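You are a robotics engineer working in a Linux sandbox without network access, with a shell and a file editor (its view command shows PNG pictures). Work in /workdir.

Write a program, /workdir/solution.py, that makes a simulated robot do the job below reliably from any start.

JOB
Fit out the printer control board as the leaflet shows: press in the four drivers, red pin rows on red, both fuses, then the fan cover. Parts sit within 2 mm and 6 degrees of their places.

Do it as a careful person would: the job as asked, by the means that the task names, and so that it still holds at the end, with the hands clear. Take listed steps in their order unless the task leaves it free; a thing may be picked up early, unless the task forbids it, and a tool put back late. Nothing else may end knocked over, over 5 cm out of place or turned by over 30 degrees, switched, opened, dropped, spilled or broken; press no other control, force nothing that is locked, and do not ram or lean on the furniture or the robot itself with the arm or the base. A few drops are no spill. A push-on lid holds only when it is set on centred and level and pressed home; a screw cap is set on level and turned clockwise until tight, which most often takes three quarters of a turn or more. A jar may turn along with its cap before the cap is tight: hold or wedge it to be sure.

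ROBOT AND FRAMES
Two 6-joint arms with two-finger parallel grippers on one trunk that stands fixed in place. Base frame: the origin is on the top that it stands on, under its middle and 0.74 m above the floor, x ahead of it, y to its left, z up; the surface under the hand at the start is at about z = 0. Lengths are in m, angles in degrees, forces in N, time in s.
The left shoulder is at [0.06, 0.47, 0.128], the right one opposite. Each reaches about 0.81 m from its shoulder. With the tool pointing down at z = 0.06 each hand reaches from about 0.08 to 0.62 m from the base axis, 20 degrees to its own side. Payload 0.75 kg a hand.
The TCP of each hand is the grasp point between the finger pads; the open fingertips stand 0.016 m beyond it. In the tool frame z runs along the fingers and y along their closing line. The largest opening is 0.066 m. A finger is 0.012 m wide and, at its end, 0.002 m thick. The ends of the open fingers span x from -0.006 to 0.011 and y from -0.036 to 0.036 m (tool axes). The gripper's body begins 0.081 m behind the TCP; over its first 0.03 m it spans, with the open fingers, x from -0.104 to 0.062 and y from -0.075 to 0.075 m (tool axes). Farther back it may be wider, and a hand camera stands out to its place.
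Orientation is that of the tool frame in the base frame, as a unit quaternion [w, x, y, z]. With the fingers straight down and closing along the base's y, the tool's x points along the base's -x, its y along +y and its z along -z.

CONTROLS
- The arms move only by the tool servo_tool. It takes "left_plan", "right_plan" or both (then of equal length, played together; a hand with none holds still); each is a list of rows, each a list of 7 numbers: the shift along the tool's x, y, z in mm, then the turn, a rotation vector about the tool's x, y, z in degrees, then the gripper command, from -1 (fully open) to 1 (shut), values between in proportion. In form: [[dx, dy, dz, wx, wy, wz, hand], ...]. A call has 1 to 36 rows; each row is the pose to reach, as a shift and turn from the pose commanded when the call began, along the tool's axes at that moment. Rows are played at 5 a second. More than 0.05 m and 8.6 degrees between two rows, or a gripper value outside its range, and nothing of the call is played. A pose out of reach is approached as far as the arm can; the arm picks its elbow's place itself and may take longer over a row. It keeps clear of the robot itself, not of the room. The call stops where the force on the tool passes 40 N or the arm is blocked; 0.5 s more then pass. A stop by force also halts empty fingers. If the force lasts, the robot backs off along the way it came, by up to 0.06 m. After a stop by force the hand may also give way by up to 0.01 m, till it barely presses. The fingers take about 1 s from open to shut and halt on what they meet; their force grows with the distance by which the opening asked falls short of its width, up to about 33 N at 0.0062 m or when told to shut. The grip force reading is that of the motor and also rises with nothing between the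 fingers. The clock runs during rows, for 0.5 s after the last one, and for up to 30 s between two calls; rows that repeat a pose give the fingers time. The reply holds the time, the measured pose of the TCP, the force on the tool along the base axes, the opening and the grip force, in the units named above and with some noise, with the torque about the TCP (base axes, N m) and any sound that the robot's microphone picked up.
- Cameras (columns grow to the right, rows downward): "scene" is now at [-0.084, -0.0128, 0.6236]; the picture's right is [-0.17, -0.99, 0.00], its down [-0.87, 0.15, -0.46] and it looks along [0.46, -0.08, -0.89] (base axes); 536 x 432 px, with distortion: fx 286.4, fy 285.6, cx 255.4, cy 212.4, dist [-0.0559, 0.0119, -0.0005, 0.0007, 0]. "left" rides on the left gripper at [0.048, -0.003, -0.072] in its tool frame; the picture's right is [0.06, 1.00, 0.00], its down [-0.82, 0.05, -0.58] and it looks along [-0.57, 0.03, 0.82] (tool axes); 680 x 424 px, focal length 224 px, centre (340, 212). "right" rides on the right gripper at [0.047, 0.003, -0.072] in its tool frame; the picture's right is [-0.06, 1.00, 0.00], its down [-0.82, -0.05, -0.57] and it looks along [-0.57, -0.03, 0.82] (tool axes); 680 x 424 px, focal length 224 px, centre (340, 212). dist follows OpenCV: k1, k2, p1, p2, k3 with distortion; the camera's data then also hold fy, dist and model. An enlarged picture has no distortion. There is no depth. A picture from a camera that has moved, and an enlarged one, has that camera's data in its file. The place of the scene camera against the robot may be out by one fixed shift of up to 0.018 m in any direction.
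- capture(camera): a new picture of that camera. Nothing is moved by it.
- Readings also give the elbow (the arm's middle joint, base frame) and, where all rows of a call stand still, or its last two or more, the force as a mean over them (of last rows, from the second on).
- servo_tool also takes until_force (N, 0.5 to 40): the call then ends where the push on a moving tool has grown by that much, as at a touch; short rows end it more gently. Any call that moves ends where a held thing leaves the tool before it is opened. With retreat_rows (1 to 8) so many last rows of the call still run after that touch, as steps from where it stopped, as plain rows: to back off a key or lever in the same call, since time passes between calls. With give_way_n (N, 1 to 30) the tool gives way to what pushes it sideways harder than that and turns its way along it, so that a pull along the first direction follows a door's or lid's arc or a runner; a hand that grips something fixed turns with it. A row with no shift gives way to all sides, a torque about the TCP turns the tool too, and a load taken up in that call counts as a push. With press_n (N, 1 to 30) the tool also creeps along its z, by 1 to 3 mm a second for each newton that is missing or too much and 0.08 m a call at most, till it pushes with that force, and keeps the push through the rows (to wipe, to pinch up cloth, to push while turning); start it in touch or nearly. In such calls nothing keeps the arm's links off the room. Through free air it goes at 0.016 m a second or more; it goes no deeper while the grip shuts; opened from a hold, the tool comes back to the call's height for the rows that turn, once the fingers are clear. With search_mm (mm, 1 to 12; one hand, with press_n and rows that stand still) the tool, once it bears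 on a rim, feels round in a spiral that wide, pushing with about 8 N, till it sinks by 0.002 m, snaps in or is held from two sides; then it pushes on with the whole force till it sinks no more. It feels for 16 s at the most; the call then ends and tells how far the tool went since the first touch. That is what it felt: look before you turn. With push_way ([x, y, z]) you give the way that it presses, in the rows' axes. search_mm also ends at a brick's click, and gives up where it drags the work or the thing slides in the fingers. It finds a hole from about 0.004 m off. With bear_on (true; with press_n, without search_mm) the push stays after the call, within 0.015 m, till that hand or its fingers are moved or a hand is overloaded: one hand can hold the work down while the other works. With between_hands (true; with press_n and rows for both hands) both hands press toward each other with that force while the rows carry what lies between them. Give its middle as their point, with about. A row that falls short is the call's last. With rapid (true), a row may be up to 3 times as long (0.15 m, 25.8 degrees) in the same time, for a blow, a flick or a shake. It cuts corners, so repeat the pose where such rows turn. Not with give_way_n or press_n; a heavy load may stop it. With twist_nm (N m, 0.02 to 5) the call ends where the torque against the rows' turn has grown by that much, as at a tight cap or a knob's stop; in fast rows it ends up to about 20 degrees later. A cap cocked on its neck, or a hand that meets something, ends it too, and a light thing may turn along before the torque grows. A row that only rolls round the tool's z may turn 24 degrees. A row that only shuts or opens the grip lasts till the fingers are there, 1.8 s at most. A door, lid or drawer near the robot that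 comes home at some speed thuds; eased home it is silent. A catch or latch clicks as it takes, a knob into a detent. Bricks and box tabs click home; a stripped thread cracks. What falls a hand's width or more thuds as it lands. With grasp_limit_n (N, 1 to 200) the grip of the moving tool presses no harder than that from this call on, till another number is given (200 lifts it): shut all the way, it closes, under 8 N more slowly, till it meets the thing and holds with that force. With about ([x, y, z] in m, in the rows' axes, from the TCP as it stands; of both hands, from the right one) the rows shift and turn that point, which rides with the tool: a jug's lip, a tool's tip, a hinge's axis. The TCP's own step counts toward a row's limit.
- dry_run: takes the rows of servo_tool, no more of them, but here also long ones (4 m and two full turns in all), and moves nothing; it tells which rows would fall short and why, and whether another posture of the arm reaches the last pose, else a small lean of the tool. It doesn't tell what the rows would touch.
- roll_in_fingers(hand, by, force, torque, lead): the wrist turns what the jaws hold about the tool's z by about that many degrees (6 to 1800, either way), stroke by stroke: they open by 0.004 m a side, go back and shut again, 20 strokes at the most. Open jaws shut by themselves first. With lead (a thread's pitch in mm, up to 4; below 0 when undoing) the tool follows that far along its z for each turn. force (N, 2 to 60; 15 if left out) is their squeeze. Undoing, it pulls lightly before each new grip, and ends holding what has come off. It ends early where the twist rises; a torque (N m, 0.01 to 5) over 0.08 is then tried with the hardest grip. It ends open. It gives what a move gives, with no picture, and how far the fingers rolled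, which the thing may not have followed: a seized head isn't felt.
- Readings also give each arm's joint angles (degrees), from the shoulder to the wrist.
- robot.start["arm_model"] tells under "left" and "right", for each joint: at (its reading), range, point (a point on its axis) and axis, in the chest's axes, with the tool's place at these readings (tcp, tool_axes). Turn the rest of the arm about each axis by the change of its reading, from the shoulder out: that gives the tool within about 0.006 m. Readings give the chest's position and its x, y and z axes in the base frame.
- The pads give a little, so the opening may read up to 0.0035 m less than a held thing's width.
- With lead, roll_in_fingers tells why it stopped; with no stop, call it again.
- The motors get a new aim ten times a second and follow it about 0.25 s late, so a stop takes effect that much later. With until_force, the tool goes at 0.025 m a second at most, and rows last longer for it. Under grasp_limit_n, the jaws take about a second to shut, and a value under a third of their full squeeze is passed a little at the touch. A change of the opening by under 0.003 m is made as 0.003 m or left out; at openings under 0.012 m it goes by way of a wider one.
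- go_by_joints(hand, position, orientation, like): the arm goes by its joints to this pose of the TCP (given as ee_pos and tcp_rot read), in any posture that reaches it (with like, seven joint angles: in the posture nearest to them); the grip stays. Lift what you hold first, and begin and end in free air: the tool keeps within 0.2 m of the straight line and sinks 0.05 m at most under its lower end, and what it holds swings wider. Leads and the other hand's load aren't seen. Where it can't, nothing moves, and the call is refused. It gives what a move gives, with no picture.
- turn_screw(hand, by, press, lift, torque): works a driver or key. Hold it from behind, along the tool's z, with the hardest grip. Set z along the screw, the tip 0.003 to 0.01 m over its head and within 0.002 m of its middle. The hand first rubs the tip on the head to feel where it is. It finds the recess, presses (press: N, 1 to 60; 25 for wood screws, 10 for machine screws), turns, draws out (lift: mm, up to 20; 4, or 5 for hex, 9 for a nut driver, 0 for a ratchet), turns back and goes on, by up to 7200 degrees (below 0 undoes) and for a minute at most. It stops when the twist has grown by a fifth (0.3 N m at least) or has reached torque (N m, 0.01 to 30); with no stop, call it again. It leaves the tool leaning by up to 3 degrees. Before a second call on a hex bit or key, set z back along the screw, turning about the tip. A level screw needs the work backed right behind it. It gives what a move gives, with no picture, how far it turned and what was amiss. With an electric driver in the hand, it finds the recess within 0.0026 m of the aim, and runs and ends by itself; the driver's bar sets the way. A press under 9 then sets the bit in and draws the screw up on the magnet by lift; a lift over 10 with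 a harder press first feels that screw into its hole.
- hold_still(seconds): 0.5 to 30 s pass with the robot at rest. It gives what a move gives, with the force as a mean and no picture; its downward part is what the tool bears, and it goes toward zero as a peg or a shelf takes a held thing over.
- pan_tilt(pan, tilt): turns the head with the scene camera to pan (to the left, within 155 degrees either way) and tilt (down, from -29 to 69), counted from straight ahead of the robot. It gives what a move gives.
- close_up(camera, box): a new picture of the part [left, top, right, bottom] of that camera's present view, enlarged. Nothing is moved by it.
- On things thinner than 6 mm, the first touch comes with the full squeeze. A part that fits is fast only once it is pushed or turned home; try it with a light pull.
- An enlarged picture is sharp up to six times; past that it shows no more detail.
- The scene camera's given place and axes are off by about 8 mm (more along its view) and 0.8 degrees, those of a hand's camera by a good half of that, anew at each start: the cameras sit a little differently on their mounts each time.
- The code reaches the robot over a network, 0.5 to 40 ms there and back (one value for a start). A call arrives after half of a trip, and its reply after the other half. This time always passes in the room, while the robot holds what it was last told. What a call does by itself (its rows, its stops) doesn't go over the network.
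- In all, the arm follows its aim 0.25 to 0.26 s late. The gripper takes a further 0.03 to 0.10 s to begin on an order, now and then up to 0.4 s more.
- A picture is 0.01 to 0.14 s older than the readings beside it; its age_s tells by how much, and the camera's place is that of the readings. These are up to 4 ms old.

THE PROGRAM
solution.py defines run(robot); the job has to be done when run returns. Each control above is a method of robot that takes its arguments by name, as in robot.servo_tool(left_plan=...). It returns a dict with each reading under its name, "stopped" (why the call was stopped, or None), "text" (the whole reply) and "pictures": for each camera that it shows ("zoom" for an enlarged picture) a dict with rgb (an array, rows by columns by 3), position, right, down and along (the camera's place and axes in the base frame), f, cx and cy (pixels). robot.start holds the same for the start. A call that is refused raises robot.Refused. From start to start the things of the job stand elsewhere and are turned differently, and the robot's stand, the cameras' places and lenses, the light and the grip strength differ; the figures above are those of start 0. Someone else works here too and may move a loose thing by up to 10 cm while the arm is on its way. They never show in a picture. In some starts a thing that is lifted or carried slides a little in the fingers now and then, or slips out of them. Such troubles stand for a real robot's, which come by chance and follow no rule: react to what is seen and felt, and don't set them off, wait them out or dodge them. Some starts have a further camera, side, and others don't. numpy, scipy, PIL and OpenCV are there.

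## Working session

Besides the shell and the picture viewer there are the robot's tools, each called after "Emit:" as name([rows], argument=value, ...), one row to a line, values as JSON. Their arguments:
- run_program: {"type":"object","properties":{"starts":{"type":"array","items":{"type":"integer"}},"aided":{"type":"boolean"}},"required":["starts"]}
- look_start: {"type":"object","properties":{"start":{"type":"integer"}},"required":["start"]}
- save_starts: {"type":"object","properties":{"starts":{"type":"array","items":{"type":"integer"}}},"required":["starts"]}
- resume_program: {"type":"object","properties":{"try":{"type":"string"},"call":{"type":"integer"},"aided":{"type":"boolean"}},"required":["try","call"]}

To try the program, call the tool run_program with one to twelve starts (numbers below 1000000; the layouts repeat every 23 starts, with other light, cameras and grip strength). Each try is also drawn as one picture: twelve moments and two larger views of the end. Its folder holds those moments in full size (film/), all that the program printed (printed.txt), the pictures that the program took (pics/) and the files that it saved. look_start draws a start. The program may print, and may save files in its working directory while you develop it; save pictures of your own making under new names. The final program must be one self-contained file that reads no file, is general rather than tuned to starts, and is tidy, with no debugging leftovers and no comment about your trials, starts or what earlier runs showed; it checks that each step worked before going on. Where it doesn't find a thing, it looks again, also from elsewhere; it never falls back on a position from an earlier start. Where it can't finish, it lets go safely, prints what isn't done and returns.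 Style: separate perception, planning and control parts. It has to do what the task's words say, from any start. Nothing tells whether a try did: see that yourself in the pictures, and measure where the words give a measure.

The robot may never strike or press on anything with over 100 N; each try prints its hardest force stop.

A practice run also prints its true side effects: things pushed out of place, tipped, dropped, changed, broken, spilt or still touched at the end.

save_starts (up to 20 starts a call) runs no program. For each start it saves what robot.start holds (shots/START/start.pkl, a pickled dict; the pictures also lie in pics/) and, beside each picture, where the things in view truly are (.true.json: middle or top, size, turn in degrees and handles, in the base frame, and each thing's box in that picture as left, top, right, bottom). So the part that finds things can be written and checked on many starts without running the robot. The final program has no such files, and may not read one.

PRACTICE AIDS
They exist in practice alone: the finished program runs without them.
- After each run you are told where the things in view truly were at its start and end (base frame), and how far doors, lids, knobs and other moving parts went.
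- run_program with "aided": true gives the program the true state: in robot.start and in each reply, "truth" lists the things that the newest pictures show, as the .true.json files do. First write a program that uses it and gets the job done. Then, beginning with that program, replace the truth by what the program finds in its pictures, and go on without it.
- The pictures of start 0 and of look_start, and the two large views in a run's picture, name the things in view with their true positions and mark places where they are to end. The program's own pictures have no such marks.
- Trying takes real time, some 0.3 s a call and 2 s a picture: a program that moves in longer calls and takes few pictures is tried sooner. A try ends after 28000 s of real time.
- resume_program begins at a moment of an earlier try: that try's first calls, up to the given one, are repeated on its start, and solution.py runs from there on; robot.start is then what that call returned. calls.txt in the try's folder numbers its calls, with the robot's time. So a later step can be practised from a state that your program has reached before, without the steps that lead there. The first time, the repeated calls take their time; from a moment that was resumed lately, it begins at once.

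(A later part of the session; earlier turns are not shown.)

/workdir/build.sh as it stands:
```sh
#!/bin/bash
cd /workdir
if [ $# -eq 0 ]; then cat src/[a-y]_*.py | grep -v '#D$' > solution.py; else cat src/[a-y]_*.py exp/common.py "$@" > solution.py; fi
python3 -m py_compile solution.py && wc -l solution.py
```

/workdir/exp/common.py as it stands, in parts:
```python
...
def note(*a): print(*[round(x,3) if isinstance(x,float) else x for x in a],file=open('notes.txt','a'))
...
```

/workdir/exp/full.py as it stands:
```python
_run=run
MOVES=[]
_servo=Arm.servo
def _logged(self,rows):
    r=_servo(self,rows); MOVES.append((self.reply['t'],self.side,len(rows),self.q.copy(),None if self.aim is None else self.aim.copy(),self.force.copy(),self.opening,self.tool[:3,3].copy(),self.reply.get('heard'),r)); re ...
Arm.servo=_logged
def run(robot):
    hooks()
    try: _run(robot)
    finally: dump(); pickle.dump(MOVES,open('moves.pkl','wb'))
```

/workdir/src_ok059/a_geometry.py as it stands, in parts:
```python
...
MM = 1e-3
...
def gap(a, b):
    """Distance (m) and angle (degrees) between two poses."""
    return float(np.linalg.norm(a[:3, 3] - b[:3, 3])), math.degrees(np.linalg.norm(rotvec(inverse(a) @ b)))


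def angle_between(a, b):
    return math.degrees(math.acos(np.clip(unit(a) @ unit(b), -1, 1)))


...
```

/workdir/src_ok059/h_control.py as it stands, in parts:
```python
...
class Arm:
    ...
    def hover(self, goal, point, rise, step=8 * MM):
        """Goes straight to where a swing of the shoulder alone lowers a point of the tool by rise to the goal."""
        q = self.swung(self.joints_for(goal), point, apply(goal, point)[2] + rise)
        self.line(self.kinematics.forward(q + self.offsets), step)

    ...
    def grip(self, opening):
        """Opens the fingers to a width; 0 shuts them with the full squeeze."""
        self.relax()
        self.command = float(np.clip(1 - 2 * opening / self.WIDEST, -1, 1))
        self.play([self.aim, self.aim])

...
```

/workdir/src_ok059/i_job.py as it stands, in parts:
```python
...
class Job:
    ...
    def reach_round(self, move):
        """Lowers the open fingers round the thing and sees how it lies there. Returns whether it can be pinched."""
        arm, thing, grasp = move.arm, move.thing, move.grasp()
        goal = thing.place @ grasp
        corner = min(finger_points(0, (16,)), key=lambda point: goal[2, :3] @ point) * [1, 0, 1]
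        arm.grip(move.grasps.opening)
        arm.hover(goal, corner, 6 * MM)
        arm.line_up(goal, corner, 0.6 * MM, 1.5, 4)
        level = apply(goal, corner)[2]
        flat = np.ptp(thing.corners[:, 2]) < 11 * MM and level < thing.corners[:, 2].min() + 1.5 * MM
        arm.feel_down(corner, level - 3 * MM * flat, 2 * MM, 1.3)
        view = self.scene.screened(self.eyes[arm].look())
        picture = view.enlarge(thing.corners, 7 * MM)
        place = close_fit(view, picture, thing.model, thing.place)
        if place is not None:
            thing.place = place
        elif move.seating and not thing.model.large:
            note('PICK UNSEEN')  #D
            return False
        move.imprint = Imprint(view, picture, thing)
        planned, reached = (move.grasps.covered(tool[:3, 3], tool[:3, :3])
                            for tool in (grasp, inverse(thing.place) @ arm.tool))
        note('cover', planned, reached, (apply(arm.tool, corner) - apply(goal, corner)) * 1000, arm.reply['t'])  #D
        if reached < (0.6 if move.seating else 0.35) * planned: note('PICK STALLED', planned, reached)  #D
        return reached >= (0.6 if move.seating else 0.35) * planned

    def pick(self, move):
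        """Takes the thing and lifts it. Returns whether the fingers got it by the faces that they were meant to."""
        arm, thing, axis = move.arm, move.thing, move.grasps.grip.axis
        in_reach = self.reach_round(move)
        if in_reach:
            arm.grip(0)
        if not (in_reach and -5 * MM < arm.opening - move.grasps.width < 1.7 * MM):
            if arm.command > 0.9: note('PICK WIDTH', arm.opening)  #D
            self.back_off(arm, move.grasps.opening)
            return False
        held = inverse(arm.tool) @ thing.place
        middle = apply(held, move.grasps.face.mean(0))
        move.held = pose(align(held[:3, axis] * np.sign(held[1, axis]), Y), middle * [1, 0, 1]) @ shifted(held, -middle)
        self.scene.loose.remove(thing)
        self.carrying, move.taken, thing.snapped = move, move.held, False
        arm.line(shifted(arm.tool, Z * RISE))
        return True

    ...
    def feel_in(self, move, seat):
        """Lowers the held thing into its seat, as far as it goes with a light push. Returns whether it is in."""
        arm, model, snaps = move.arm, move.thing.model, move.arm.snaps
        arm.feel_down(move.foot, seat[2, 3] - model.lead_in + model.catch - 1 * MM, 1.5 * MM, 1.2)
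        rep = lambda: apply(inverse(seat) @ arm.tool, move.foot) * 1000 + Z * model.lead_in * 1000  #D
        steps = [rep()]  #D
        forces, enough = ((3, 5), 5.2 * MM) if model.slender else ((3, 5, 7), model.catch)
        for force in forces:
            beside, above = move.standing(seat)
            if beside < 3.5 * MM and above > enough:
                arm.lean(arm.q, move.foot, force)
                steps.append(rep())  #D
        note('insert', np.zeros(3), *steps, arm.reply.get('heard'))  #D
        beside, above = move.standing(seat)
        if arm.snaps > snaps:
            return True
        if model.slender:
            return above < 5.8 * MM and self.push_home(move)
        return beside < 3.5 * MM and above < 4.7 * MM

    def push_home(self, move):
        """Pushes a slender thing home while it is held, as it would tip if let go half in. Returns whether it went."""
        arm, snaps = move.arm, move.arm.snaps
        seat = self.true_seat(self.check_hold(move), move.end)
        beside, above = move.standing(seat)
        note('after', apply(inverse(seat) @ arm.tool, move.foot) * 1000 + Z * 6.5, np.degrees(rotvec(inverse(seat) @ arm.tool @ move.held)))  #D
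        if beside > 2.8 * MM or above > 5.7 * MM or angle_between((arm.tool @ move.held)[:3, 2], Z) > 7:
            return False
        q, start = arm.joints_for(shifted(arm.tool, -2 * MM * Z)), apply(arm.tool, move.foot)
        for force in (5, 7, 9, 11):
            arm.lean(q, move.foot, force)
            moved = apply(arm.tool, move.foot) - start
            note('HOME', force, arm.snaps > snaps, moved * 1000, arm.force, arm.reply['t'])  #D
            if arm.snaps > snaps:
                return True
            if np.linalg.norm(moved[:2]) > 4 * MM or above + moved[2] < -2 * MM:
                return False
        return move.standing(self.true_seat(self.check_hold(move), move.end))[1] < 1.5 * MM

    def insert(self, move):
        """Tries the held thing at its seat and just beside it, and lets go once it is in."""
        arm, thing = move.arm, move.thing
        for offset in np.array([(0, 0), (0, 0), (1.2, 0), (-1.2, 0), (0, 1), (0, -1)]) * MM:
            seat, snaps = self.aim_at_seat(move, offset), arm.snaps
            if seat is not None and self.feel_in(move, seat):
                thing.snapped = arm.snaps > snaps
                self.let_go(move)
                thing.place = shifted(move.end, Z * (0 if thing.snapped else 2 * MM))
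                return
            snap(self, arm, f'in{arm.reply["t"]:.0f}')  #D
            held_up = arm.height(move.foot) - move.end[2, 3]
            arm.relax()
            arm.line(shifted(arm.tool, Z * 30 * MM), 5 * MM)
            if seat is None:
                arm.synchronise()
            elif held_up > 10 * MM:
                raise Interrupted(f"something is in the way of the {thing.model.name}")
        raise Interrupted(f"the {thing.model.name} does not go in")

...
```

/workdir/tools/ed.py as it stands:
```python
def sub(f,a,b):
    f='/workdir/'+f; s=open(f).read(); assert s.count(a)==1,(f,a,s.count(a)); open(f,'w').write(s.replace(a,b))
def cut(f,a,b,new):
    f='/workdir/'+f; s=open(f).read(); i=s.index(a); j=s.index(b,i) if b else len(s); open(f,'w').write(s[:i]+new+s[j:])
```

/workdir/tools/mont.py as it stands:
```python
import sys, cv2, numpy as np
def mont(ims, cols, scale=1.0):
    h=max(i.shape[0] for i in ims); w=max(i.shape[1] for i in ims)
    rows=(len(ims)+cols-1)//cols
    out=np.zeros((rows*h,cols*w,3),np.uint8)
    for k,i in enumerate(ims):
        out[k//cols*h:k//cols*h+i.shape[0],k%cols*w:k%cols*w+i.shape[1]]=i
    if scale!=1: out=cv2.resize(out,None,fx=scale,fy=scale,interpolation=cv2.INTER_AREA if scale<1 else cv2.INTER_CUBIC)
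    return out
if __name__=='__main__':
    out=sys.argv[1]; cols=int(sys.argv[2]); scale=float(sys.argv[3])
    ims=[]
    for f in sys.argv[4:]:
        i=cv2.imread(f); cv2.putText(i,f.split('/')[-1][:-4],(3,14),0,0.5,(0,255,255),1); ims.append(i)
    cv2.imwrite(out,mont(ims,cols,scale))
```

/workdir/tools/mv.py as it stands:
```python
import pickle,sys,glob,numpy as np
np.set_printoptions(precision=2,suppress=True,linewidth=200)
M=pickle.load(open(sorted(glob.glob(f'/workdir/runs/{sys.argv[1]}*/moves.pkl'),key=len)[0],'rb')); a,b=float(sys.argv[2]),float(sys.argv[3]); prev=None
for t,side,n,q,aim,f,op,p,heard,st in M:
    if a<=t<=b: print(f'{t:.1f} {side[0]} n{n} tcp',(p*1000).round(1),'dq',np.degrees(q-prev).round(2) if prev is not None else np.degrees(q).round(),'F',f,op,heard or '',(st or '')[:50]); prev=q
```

View /workdir/runs/059_start208/film.png

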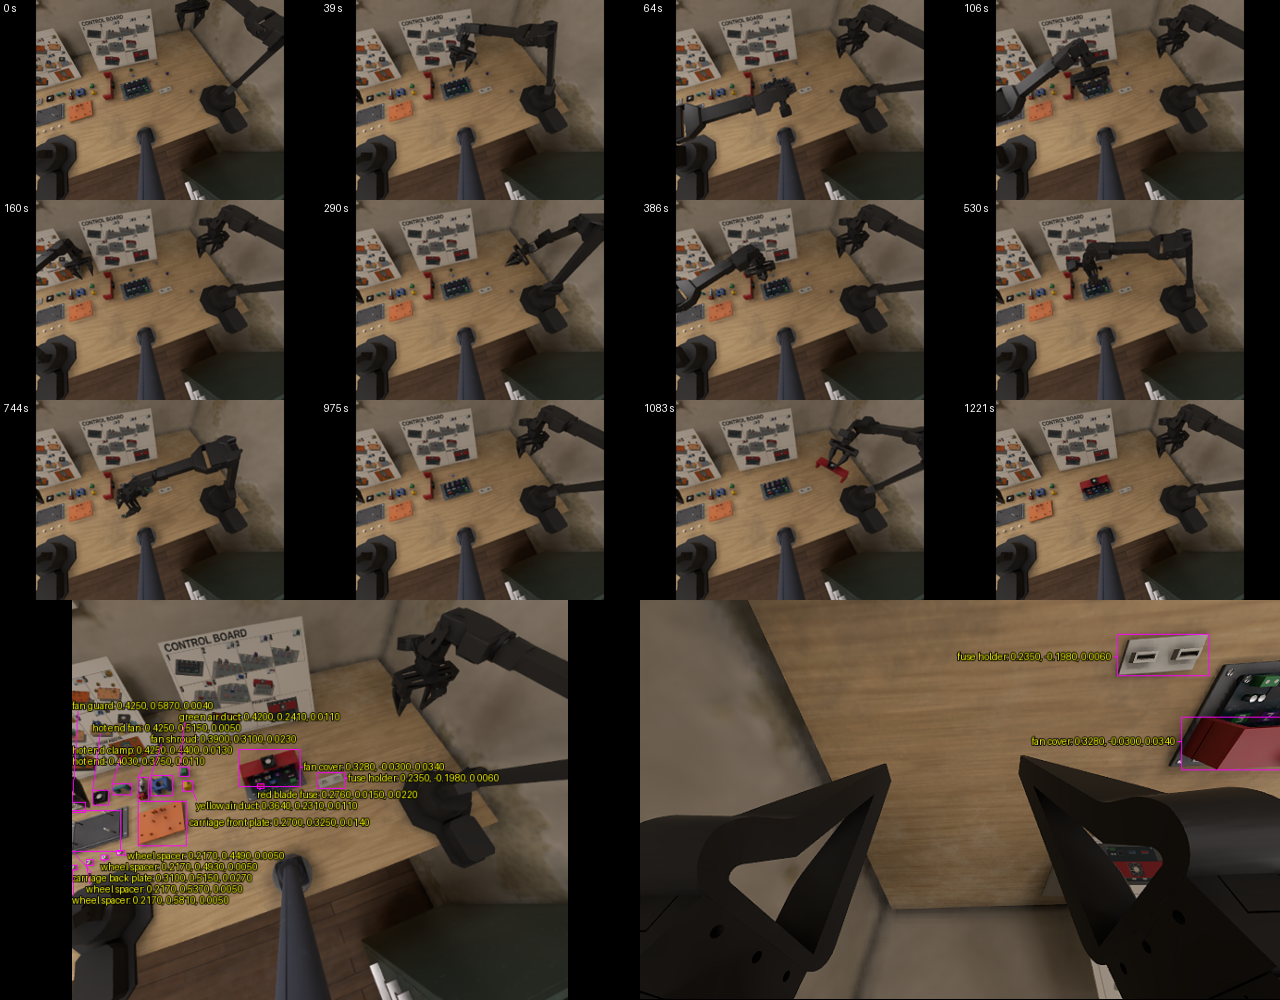

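```bash
cd /workdir && sed -n 170,205p runs/059_start213/notes.txt | cut -c1-170; echo; sed -n '1p;24,48p' runs/059_start209/notes.txt | cut -c1-230; cat tools/pick.py | cut -c1-200
```

```text
stands [-0.71 -0.02  0.68] [-0.19 -1.35  0.03]
DONE blue fuse 898.2
faC(191,118,24.0;-82,90) left grip0 tilt 42->-48 to faC(150,80,29.0;20,0) cost 2.72
again 1.688 0.509
take 0.914 [0.46 0.46 0.51 0.91] [ 1.26 -4.77 -1.56] [ 0.09 -0.2  -0.74]
cover 77.462 13.494 [-0.5   0.12 -0.26] 924.1
PICK STALLED 77.462 13.494
faC(193,115,22.4;-156,90) left grip0 tilt 2->2 to faC(150,80,24.0;-160,90) cost 3.05
again 2.037 0.233
take 0.85 [0.3  0.3  0.58 0.85] [ 0.75 -6.21 -1.5 ] [-0.87 -0.11 -0.46]
cover 109.792 14.854 [ 0.46 -1.32 -0.22] 945.2
PICK STALLED 109.792 14.854
faC(193,109,22.5;97,91) left grip0 tilt 23->22 to faC(150,80,24.0;-40,90) cost 3.52
again 1.058 0.88
take 0.425 [0.07 0.07 0.35 0.43] [ 1.82 -4.77  2.03] [ 0.1   1.07 -2.04]
cover 114.204 0.0 [ 5.75 -9.48 27.79] 969.0
PICK STALLED 114.204 0.0
faC(193,109,24.0;-78,90) left grip0 tilt -6->-6 to faC(150,180,24.0;-20,90) cost 4.20
again 12.805 0.341
faC(198,98,24.0;-65,90) left grip0 tilt -6->-6 to faC(150,180,24.0;-20,90) cost 4.03
again 0.562 0.031
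take 0.847 [0.2  0.2  0.64 0.85] [ 0.86 -7.64 -1.85] [-0.71 -0.15 -0.12]
cover 83.202 0.0 [-0.62  0.7  -2.32] 996.2
PICK STALLED 83.202 0.0
faC(199,90,22.2;102,91) left grip0 tilt 43->-48 to faC(150,80,29.0;20,0) cost 3.78
again 2.759 0.743
take 0.907 [0.45 0.45 0.64 0.91] [ 0.26 -3.37 -1.94] [ 0.16 -0.17 -0.32]
cover 77.462 31.893 [-0.6  -0.28  0.2 ] 1021.7
held 0.039 0.935 [ 0.19  0.02 -0.37] [0.   0.07 0.34]
held 0.039 0.861 [-0.02 -0.01 -0.23] [ 0.03 -0.11  0.04]
down [ 1.2  -1.06 -2.58]
faC(151,79,29.0;20,0) right grip0 tilt 12->12 to SEAT cost 1.10
again 1.904 0.076
take 0.824 [0.71 0.72 0.77 0.82] [ 0.36 -0.43 -1.79] [ 0.26 -0.1  -0.02]
cover 91.803 88.162 [-0.01 -1.38 -1.75] 1069.6
held 0.039 0.942 [-0.34 -0.1  -0.16] [ 0.01 -0.04 -0.08]

doubt [366.89 237.17   0.  ]
insert [0. 0. 0.] [-0.09 -0.59  1.78] None
board 0.9 672 [-1.25  0.64  0.08] [-0.04 -0.41  0.06]
stands [-0.33 -0.01  1.89] [ 0.27 -0.15 -0.26]
press [331.55  21.12  36.37] [-0.29 -0.4  -1.28 -1.29] 16 True 0.0 [ 0.09  0.21 -1.29]
left -0.104
board 0.89 680 [-1.37  0.62 -0.03] [-0.03 -0.41  0.04]
stands [-0.23  0.02  0.78] [-0.23 -0.36 -0.33]
DONE white driver 340.6
blF(335,-44,14.2;123,81) right grip0 tilt 7->11 to blF(150,110,2.2;60,87) cost 5.07
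again 8.542 5.828
take 0.452 [0.2  0.21 0.45] [-0.4  -0.3  -0.44] [ 0.   -0.01  0.21]
cover 22.54 23.384 [-0.87 -1.43 -0.77] 358.6
PICK WIDTH 0.0
blF(333,-44,22.0;142,86) left grip0 tilt -8->-5 to blF(150,110,2.2;0,87) cost 1.33
TROUBLE 379.3 the blue fuse is not where it was
doubt [315.61 -26.71  12.  ]
doubt [315.61 -26.71  12.  ]
doubt [425.22 242.95   0.  ]
doubt [425.22 242.95   0.  ]
doubt [366.59 236.47   0.  ]
doubt [366.59 236.47   0.  ]
doubt [470.28 -32.73   0.  ]
survey [] faC(422,98,24.0;158,90) puD(117,-3,7.5;14,105) whD(123,-169,7.5;-42,105) reF(319,-183,2.2;36,87) grD(252,-314,7.5;-25,105) blF(469,-43,3.4;6,89)
whD(123,-169,7.5;-42,105) right grip0 tilt -33->58 to whD(340,-380,12.3;0,14) cost 2.75
again 1.365 0.288
import sys,glob,os,cv2
sys.path.insert(0,'/workdir/tools')
from mont import mont
ims=[]
for spec in sys.argv[1:]:
    run,ts=spec.split('@'); d='/workdir/runs/'+run
    F=sorted((f for f in glob.glob(d+'/pics/*.png') if '/000_' not in f),key=lambda f:int(os.path.basename(f).split('_')[0]))
    C=[l.split() for l in open(d+'/calls.txt')]; C=[w for w in C if w[3] in ('capture','close_up')]
    for t in ts.split(','):
        w,f=[(w,f) for w,f in zip(C,F) if float(w[1])>=float(t) and 'zoom' in f][0]
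        i=cv2.imread(f); cv2.putText(i,run[9:]+' '+w[1],(3,24),0,0.9,(0,255,255),2); ims.append(i)
cv2.imwrite('/workdir/v/a.png',mont(ims,4,0.5))
```

```bash
cd /workdir && python3 - <<'E'
import glob,cv2,sys
sys.path.insert(0,'tools')
from mont import mont
F=[f for f in sorted(glob.glob('runs/059_start213/take*.jpg')) if int(f[-8:-4])>915]
print(F); cv2.imwrite('v/a.png',mont([cv2.imread(f) for f in F],3,0.62))
E
python3 tools/mv.py 059_start213 915 925.5 | cut -c1-150
```

```text
['runs/059_start213/take0924.jpg', 'runs/059_start213/take0945.jpg', 'runs/059_start213/take0969.jpg', 'runs/059_start213/take0996.jpg', 'runs/059_start213/take1022.jpg', 'runs/059_start213/take1070.jpg']
915.2 l n1 tcp [187.2 150.8  80.8] dq [-57. -12. 144. -69.  20.  86.] F [ 2.8 -1.3  1. ] 0.0659  
916.3 l n2 tcp [188.2 150.9  81. ] dq [ 0.21  0.05 -0.01 -0.51  0.05  0.7 ] F [-0.3 -0.2 -0.7] 0.0529  
918.3 l n7 tcp [188.2 151.1  44.3] dq [ -0.21   7.11   3.21 -35.98  -1.58  36.91] F [ 0.3 -1.2  3.8] 0.0529  
919.0 l n1 tcp [189.1 151.1  44.5] dq [ 0.12  0.   -0.01 -0.32 -0.03  0.49] F [-0.7 -1.6 -1.1] 0.0529  
919.7 l n1 tcp [189.2 151.2  44.6] dq [ 0.01 -0.02 -0.01  0.15 -0.01 -0.25] F [-0.3  0.  -1.5] 0.0529  
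920.5 l n1 tcp [189.2 151.   44.8] dq [-0.02 -0.01 -0.02 -0.01 -0.01 -0.01] F [ 0.2  1.6 -0.6] 0.0529  
921.2 l n1 tcp [188.9 150.3  45.3] dq [-0.11 -0.02  0.   -0.77  0.04  0.53] F [0.8 1.4 0.3] 0.0529  
921.9 l n1 tcp [188.6 149.9  42.6] dq [-0.11  0.6  -0.02 -1.3   0.01  1.31] F [-0.3  1.4  2.8] 0.0529  
922.6 l n1 tcp [187.7 151.2  39.8] dq [ 0.02  0.35 -0.02  1.5  -0.02 -1.6 ] F [-2.9  2.2  1.4] 0.0529  
923.3 l n1 tcp [187.4 151.7  38.6] dq [ 0.04  0.17 -0.02  0.63  0.01 -0.57] F [-2.5  2.3  1.3] 0.0529  
924.1 l n1 tcp [187.4 151.8  37.6] dq [-0.01  0.19  0.01 -0.32 -0.02  0.39] F [-2.7  2.1  0.7] 0.0529  
925.1 l n1 tcp [187.4 151.9  37.5] dq [ 0.04  0.01 -0.02  0.31  0.02 -0.02] F [-0.9 -1.5  0. ] 0.0529  
```

View /workdir/v/a.png

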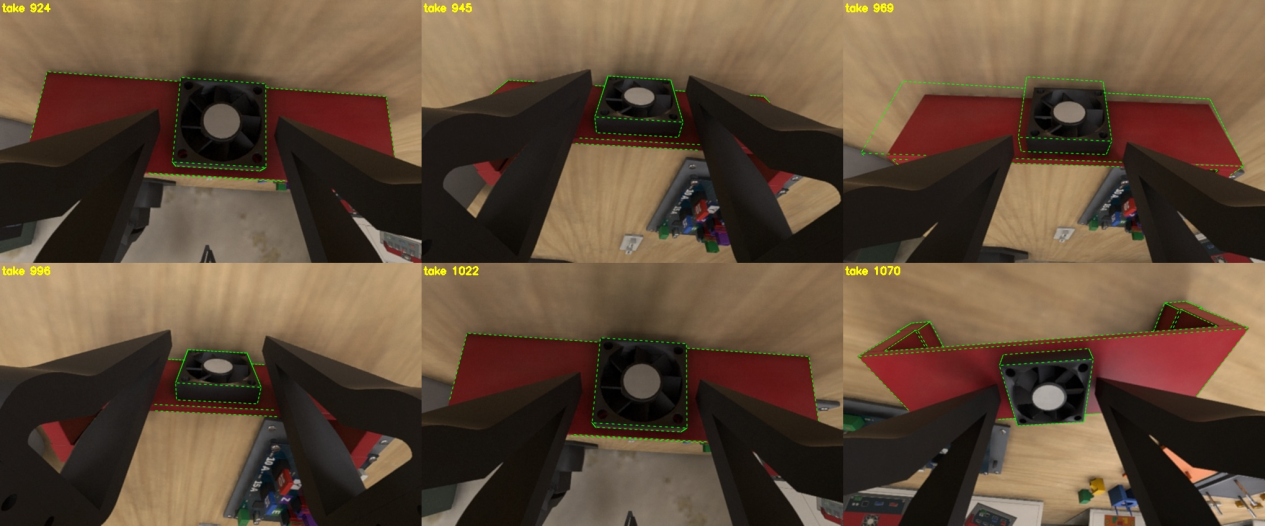

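```bash
cd /workdir && python3 - <<'E'
exec(open('/workdir/tools/ed.py').read())
sub('src/i_job.py','''        arm.grip(move.grasps.opening)
        arm.hover(goal, corner, 6 * MM)
''','''        arm.hover(goal, corner, 6 * MM)
''')
sub('src/i_job.py','''        arm, thing, axis = move.arm, move.thing, move.grasps.grip.axis
        in_reach = self.reach_round(move)
        if in_reach:
''','''        arm, thing, axis, before = move.arm, move.thing, move.grasps.grip.axis, move.thing.place
        arm.grip(move.grasps.opening)
        in_reach = self.reach_round(move)
        if not in_reach and 2.5 * MM < gap(before, thing.place)[0] < 12 * MM:      # the fingers have shoved it aside
            note('PICK FOLLOW')  #D
            in_reach = self.reach_round(move)
        if in_reach:
''')
sub('src/i_job.py','''        for force in (5, 7, 9, 11):
''','''        for force in range(5, 16, 2):
''')
sub('src/i_job.py','''            if np.linalg.norm(moved[:2]) > 4 * MM or above + moved[2] < -2 * MM:
                return False
''','''            skidding = np.linalg.norm(moved[:2]) > np.clip(-1.5 * moved[2], 2.5 * MM, 4.5 * MM)
            if skidding or above + moved[2] < -2 * MM:
                return False
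''')
E
sed -n 108,200p runs/059_start211/notes.txt | grep -v "^held\|^board" | cut -c1-150
```

```text
cover 10.308 25.408 [-0.44  0.39 -2.81] 782.2
miss [0. 0.] 0.075
insert [0. 0. 0.] [-0.1  -0.33  5.48] [-0.1  -0.33  5.48] [-0.08 -0.39  5.47] None
after [-0.14  0.06  5.4 ] [0.22 0.13 0.1 ]
HOME 5 False [ 0.37  0.02 -0.12] [ 6.3 -6.7 18.4] 807.7
HOME 7 False [ 3.32  0.18 -1.33] [ 10.1 -12.4  20.4] 808.5
HOME 9 False [ 8.5   4.78 -9.66] [ 0.7  0.1 14.5] 809.2
TROUBLE 812.4 the red fuse is not seen in the fingers
down [-0.18 -2.48  8.71]
survey [] reF(201,-52,2.2;-139,87) blF(383,71,5.5;7,89) faC(194,186,24.0;113,90)
reF(201,-52,2.2;-139,87) right grip0 tilt 1->1 to reF(150,-40,2.2;-160,87) cost 6.10
again 0.88 0.054
take 0.779 [0.78 0.78 0.78] [-0.02 -0.04 -0.64] [0.03 0.   0.05]
cover 35.237 38.843 [ 0.22  0.11 -1.12] 896.3
down [ 0.6  -0.7  -0.93]
reF(151,-41,2.2;-160,87) left grip0 tilt -39->48 to SEAT cost 4.88
again 1.844 0.262
take 0.694 [0.69 0.69 0.69] [-0.04  0.05 -0.36] [ 0.06  0.05 -0.3 ]
cover 9.569 22.816 [-0.41  0.18 -2.92] 939.6
miss [0. 0.] 0.252
insert [0. 0. 0.] [-0.03 -0.84  5.92] [-0.03 -0.79  5.8 ] [ 0.36 -0.8   5.68] None
after [ 0.01 -1.04  5.72] [-0.41 -0.45 -0.21]
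miss [0. 0.] 0.136
insert [0. 0. 0.] [-1.44  1.24  0.32] None
after [-1.52  1.06  0.56] [ 0.37  0.14 -0.23]
HOME 5 False [ 0.55  0.59 -0.42] [ 1.3 -0.9 18.2] 977.4
HOME 7 False [ 0.76  0.68 -0.43] [-3.3  1.5 21.9] 978.1
HOME 9 False [ 0.89  0.66 -0.43] [ 0.1 -1.9 25.8] 978.9
HOME 11 False [ 0.99  0.58 -0.41] [-12.2   8.   29. ] 979.6
stands [-2.91  0.41  1.76] [ -0.41 -10.39  -1.5 ]
reF(281,67,23.6;-2,10) left grip0 tilt 22->12 to SEAT cost 6.26
again 2.961 9.829
reF(279,67,22.0;-3,1) left grip0 tilt 25->24 to SEAT cost 7.07
again 0.289 0.255
take 0.871 [0.87 0.87 0.87] [ 0.47  0.21 -0.17] [ 0.08 -0.06  0.22]
cover 33.606 33.52 [-1.12  0.37 -0.7 ] 1030.6
miss [0. 0.] 0.805
insert [0. 0. 0.] [-0.31 -0.07  4.63] None
after [-0.6  -0.17  4.68] [-0.29 -0.15 -0.04]
HOME 5 False [ 0.02  0.01 -0.84] [ 3.3 -2.6 11.6] 1053.1
HOME 7 False [ 0.03  0.05 -1.36] [ 3.4 -2.  12.6] 1053.8
HOME 9 False [-0.01  0.26 -1.58] [ 5.2 -1.  13.6] 1054.5
HOME 11 False [-1.73  0.36 -2.14] [ 3.6  2.7 13.5] 1055.3
miss [0. 0.] 0.478
insert [0. 0. 0.] [-0.55  0.03  4.8 ] None
after [-0.77  0.05  4.89] [ 0.35  0.29 -0.21]
HOME 5 False [ 0.1   0.39 -0.91] [ 2.7 -0.7 11.7] 1077.3
HOME 7 False [ 0.09  0.47 -1.35] [ 4.2 -3.  12.8] 1078.0
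HOME 9 False [ 0.17  0.44 -1.83] [ 5.5 -5.1 14.3] 1078.7
HOME 11 False [-1.28  0.21 -2.4 ] [ 4.4 -2.9 13.2] 1079.5
```

```bash
cd /workdir && python3 - <<'E'
import glob,re
n=0
for f in sorted(glob.glob('runs/0[45][0-9]_*/notes.txt')):
    L=open(f).read().splitlines()
    for i,l in enumerate(L):
        if l.startswith('DONE'):
            p=[x for x in L[max(0,i-6):i] if x.startswith('press')]
            n+=1
            if p and 'False' in p[-1]: print(f[5:-10],l,p[-1][:120],L[i-1])
print(n)
E
grep -h "^left" runs/05[89]*/notes.txt | awk '{print $2}' | sort -n | awk '{a[NR]=$1} END{print a[1],a[3],a[int(NR/2)],a[NR-4],a[NR-2],a[NR],NR}'
```

```text
046_start37 DONE white driver 1613.3 press [336.02  69.24  34.67] [-0.09 -0.08 -0.09 -0.1  -0.1  -0.09 -0.01 -0.08] 28 False 0.0 [ 0.01  0.39 -0.08] stands [-0.12  0.13  0.57] [ 0.1  -0.15  0.21]
046_start37 DONE white driver 1986.1 press [336.22  36.64  34.86] [-0.07 -0.06 -0.05 -0.05 -0.12 -0.03 -0.14] 25 False 0.0 [-0.24  0.2  -0.14] stands [0.28 0.03 0.54] [-0.06 -0.06 -0.03]
046_start37 DONE purple driver 2030.3 press [340.1    7.94  35.33] [-0.    0.02 -0.07 -0.05  0.05  0.05  0.05  0.03  0.03] 31 False 0.0 [0.27 0.39 0.03] stands [ 0.13 -0.24  0.12] [-1.08 -0.01  0.55]
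046_start37 DONE green driver 2062.3 press [336.78 -21.78  35.57] [-0.35 -3.3  -4.69 -5.   -5.2  -5.69 -6.93 -7.08 -7.1 ] 31 False 0.0 [-1.36  2.13 -7.1 ] stands [-0.01 -0.09  0.33] [-0.35  0.16 -0.59]
046_start37 DONE red fuse 2131.3 press [284.38  64.99  31.18] [-0.67 -0.87 -0.88 -0.88 -0.97 -1.17 -1.17 -1.37 -1.48] 31 False 0.0 [-0.07 -0.17 -1.48] stands [0.5  0.14 0.86] [ 0.66  0.02 -0.27]
046_start37 DONE blue fuse 2192.9 press [285.04  31.47  30.94] [-0.08 -0.18 -0.18 -0.26 -0.34 -0.45 -0.62 -0.71 -0.71] 31 False 0.0 [ 0.3   0.44 -0.71] stands [ 0.31  0.11 -0.4 ] [-3.06  1.93 -0.93]
049_start30 DONE red fuse 983.9 press [277.62  63.1   30.76] [-0.1  -0.16 -0.27 -0.36 -0.48 -0.67 -0.78 -0.98] 28 False 0.0 [ 0.11  0.12 -0.98] stands [0.41 0.16 0.98] [ -0.7   -1.4  179.61]
052_start109 DONE red fuse 263.4 press [273.25  18.33  31.17] [-0.29 -1.37 -1.49 -1.58 -1.79 -1.9  -1.91 -2.22] 28 False 0.0 [-0.42  0.3  -2.22] stands [-0.43  0.1   0.18] [ 0.02 -0.67  0.08]
052_start111 DONE red fuse 337.3 press [275.81  15.51  30.83] [-0.02 -0.41 -0.81 -0.91 -0.99 -1.09 -1.18 -1.18] 28 False 0.0 [ 0.11  0.86 -1.18] stands [-0.28  0.03  0.  ] [-0.33 -0.69 -0.02]
052_start28 DONE red fuse 456.2 press [290.61  14.87  31.31] [-0.5  -0.91 -0.93 -1.   -1.01 -1.02 -1.22] 25 False 0.0 [-0.09  0.53 -1.22] stands [-0.24  0.02 -0.08] [-0.01 -2.31 -0.04]
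054_start107 DONE white driver 1302.9 press [325.86  69.86  34.41] [-0.1  -0.16 -0.17 -0.24 -0.23 -0.32 -0.82] 25 False 0.0 [ 0.04  0.2  -0.82] stands [-0.13 -0.07  0.72] [-0.41 -0.06  0.03]
054_start107 DONE white driver 1327.8 press [324.17  38.19  34.37] [ 0.   -0.08 -0.17 -0.17 -0.18 -0.26 -0.33] 25 False 0.0 [-0.09  0.07 -0.33] stands [-0.07 -0.04  0.78] [-0.25  0.02  0.25]
054_start107 DONE green driver 1383.3 press [325.38 -27.79  36.34] [-0.11 -0.11 -0.22 -0.25 -0.24 -0.24 -0.34 -0.43] 28 False 0.0 [-0.61 -0.34 -0.43] stands [-0.34 -0.16  1.44] [-0.31 -0.49  0.33]
054_start107 DONE red fuse 1445.4 press [275.1   68.35  30.11] [-0.12 -0.23 -0.33 -0.33 -0.52 -0.66 -0.76 -0.85] 28 False 0.0 [-0.33  0.29 -0.85] stands [ 0.41  0.08 -0.14] [-2.32 -0.09 -0.4 ]
347
-1.768 -1.569 -0.217 1.298 1.445 1.825 110
```

```bash
cd /workdir && python3 - <<'E'
exec(open('/workdir/tools/ed.py').read())
sub('src/i_job.py','''        if beside > 2.8 * MM or above > 5.7 * MM or angle_between((arm.tool @ move.held)[:3, 2], Z) > 7:
''','''        if beside > 2.8 * MM or not 1 * MM < above < 5.7 * MM or angle_between((arm.tool @ move.held)[:3, 2], Z) > 7:
''')
cut('src/i_job.py','''            if arm.snaps > snaps:
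                return True
            skidding''','    def insert(self, move):','''            skidding = np.linalg.norm(moved[:2]) > np.clip(-1.5 * moved[2], 2.5 * MM, 4.5 * MM)
            if arm.snaps > snaps or skidding or above + moved[2] < -2 * MM:
                break
        return arm.snaps > snaps

''')
E
./build.sh exp/full.py
```

```text
2361 solution.py
```

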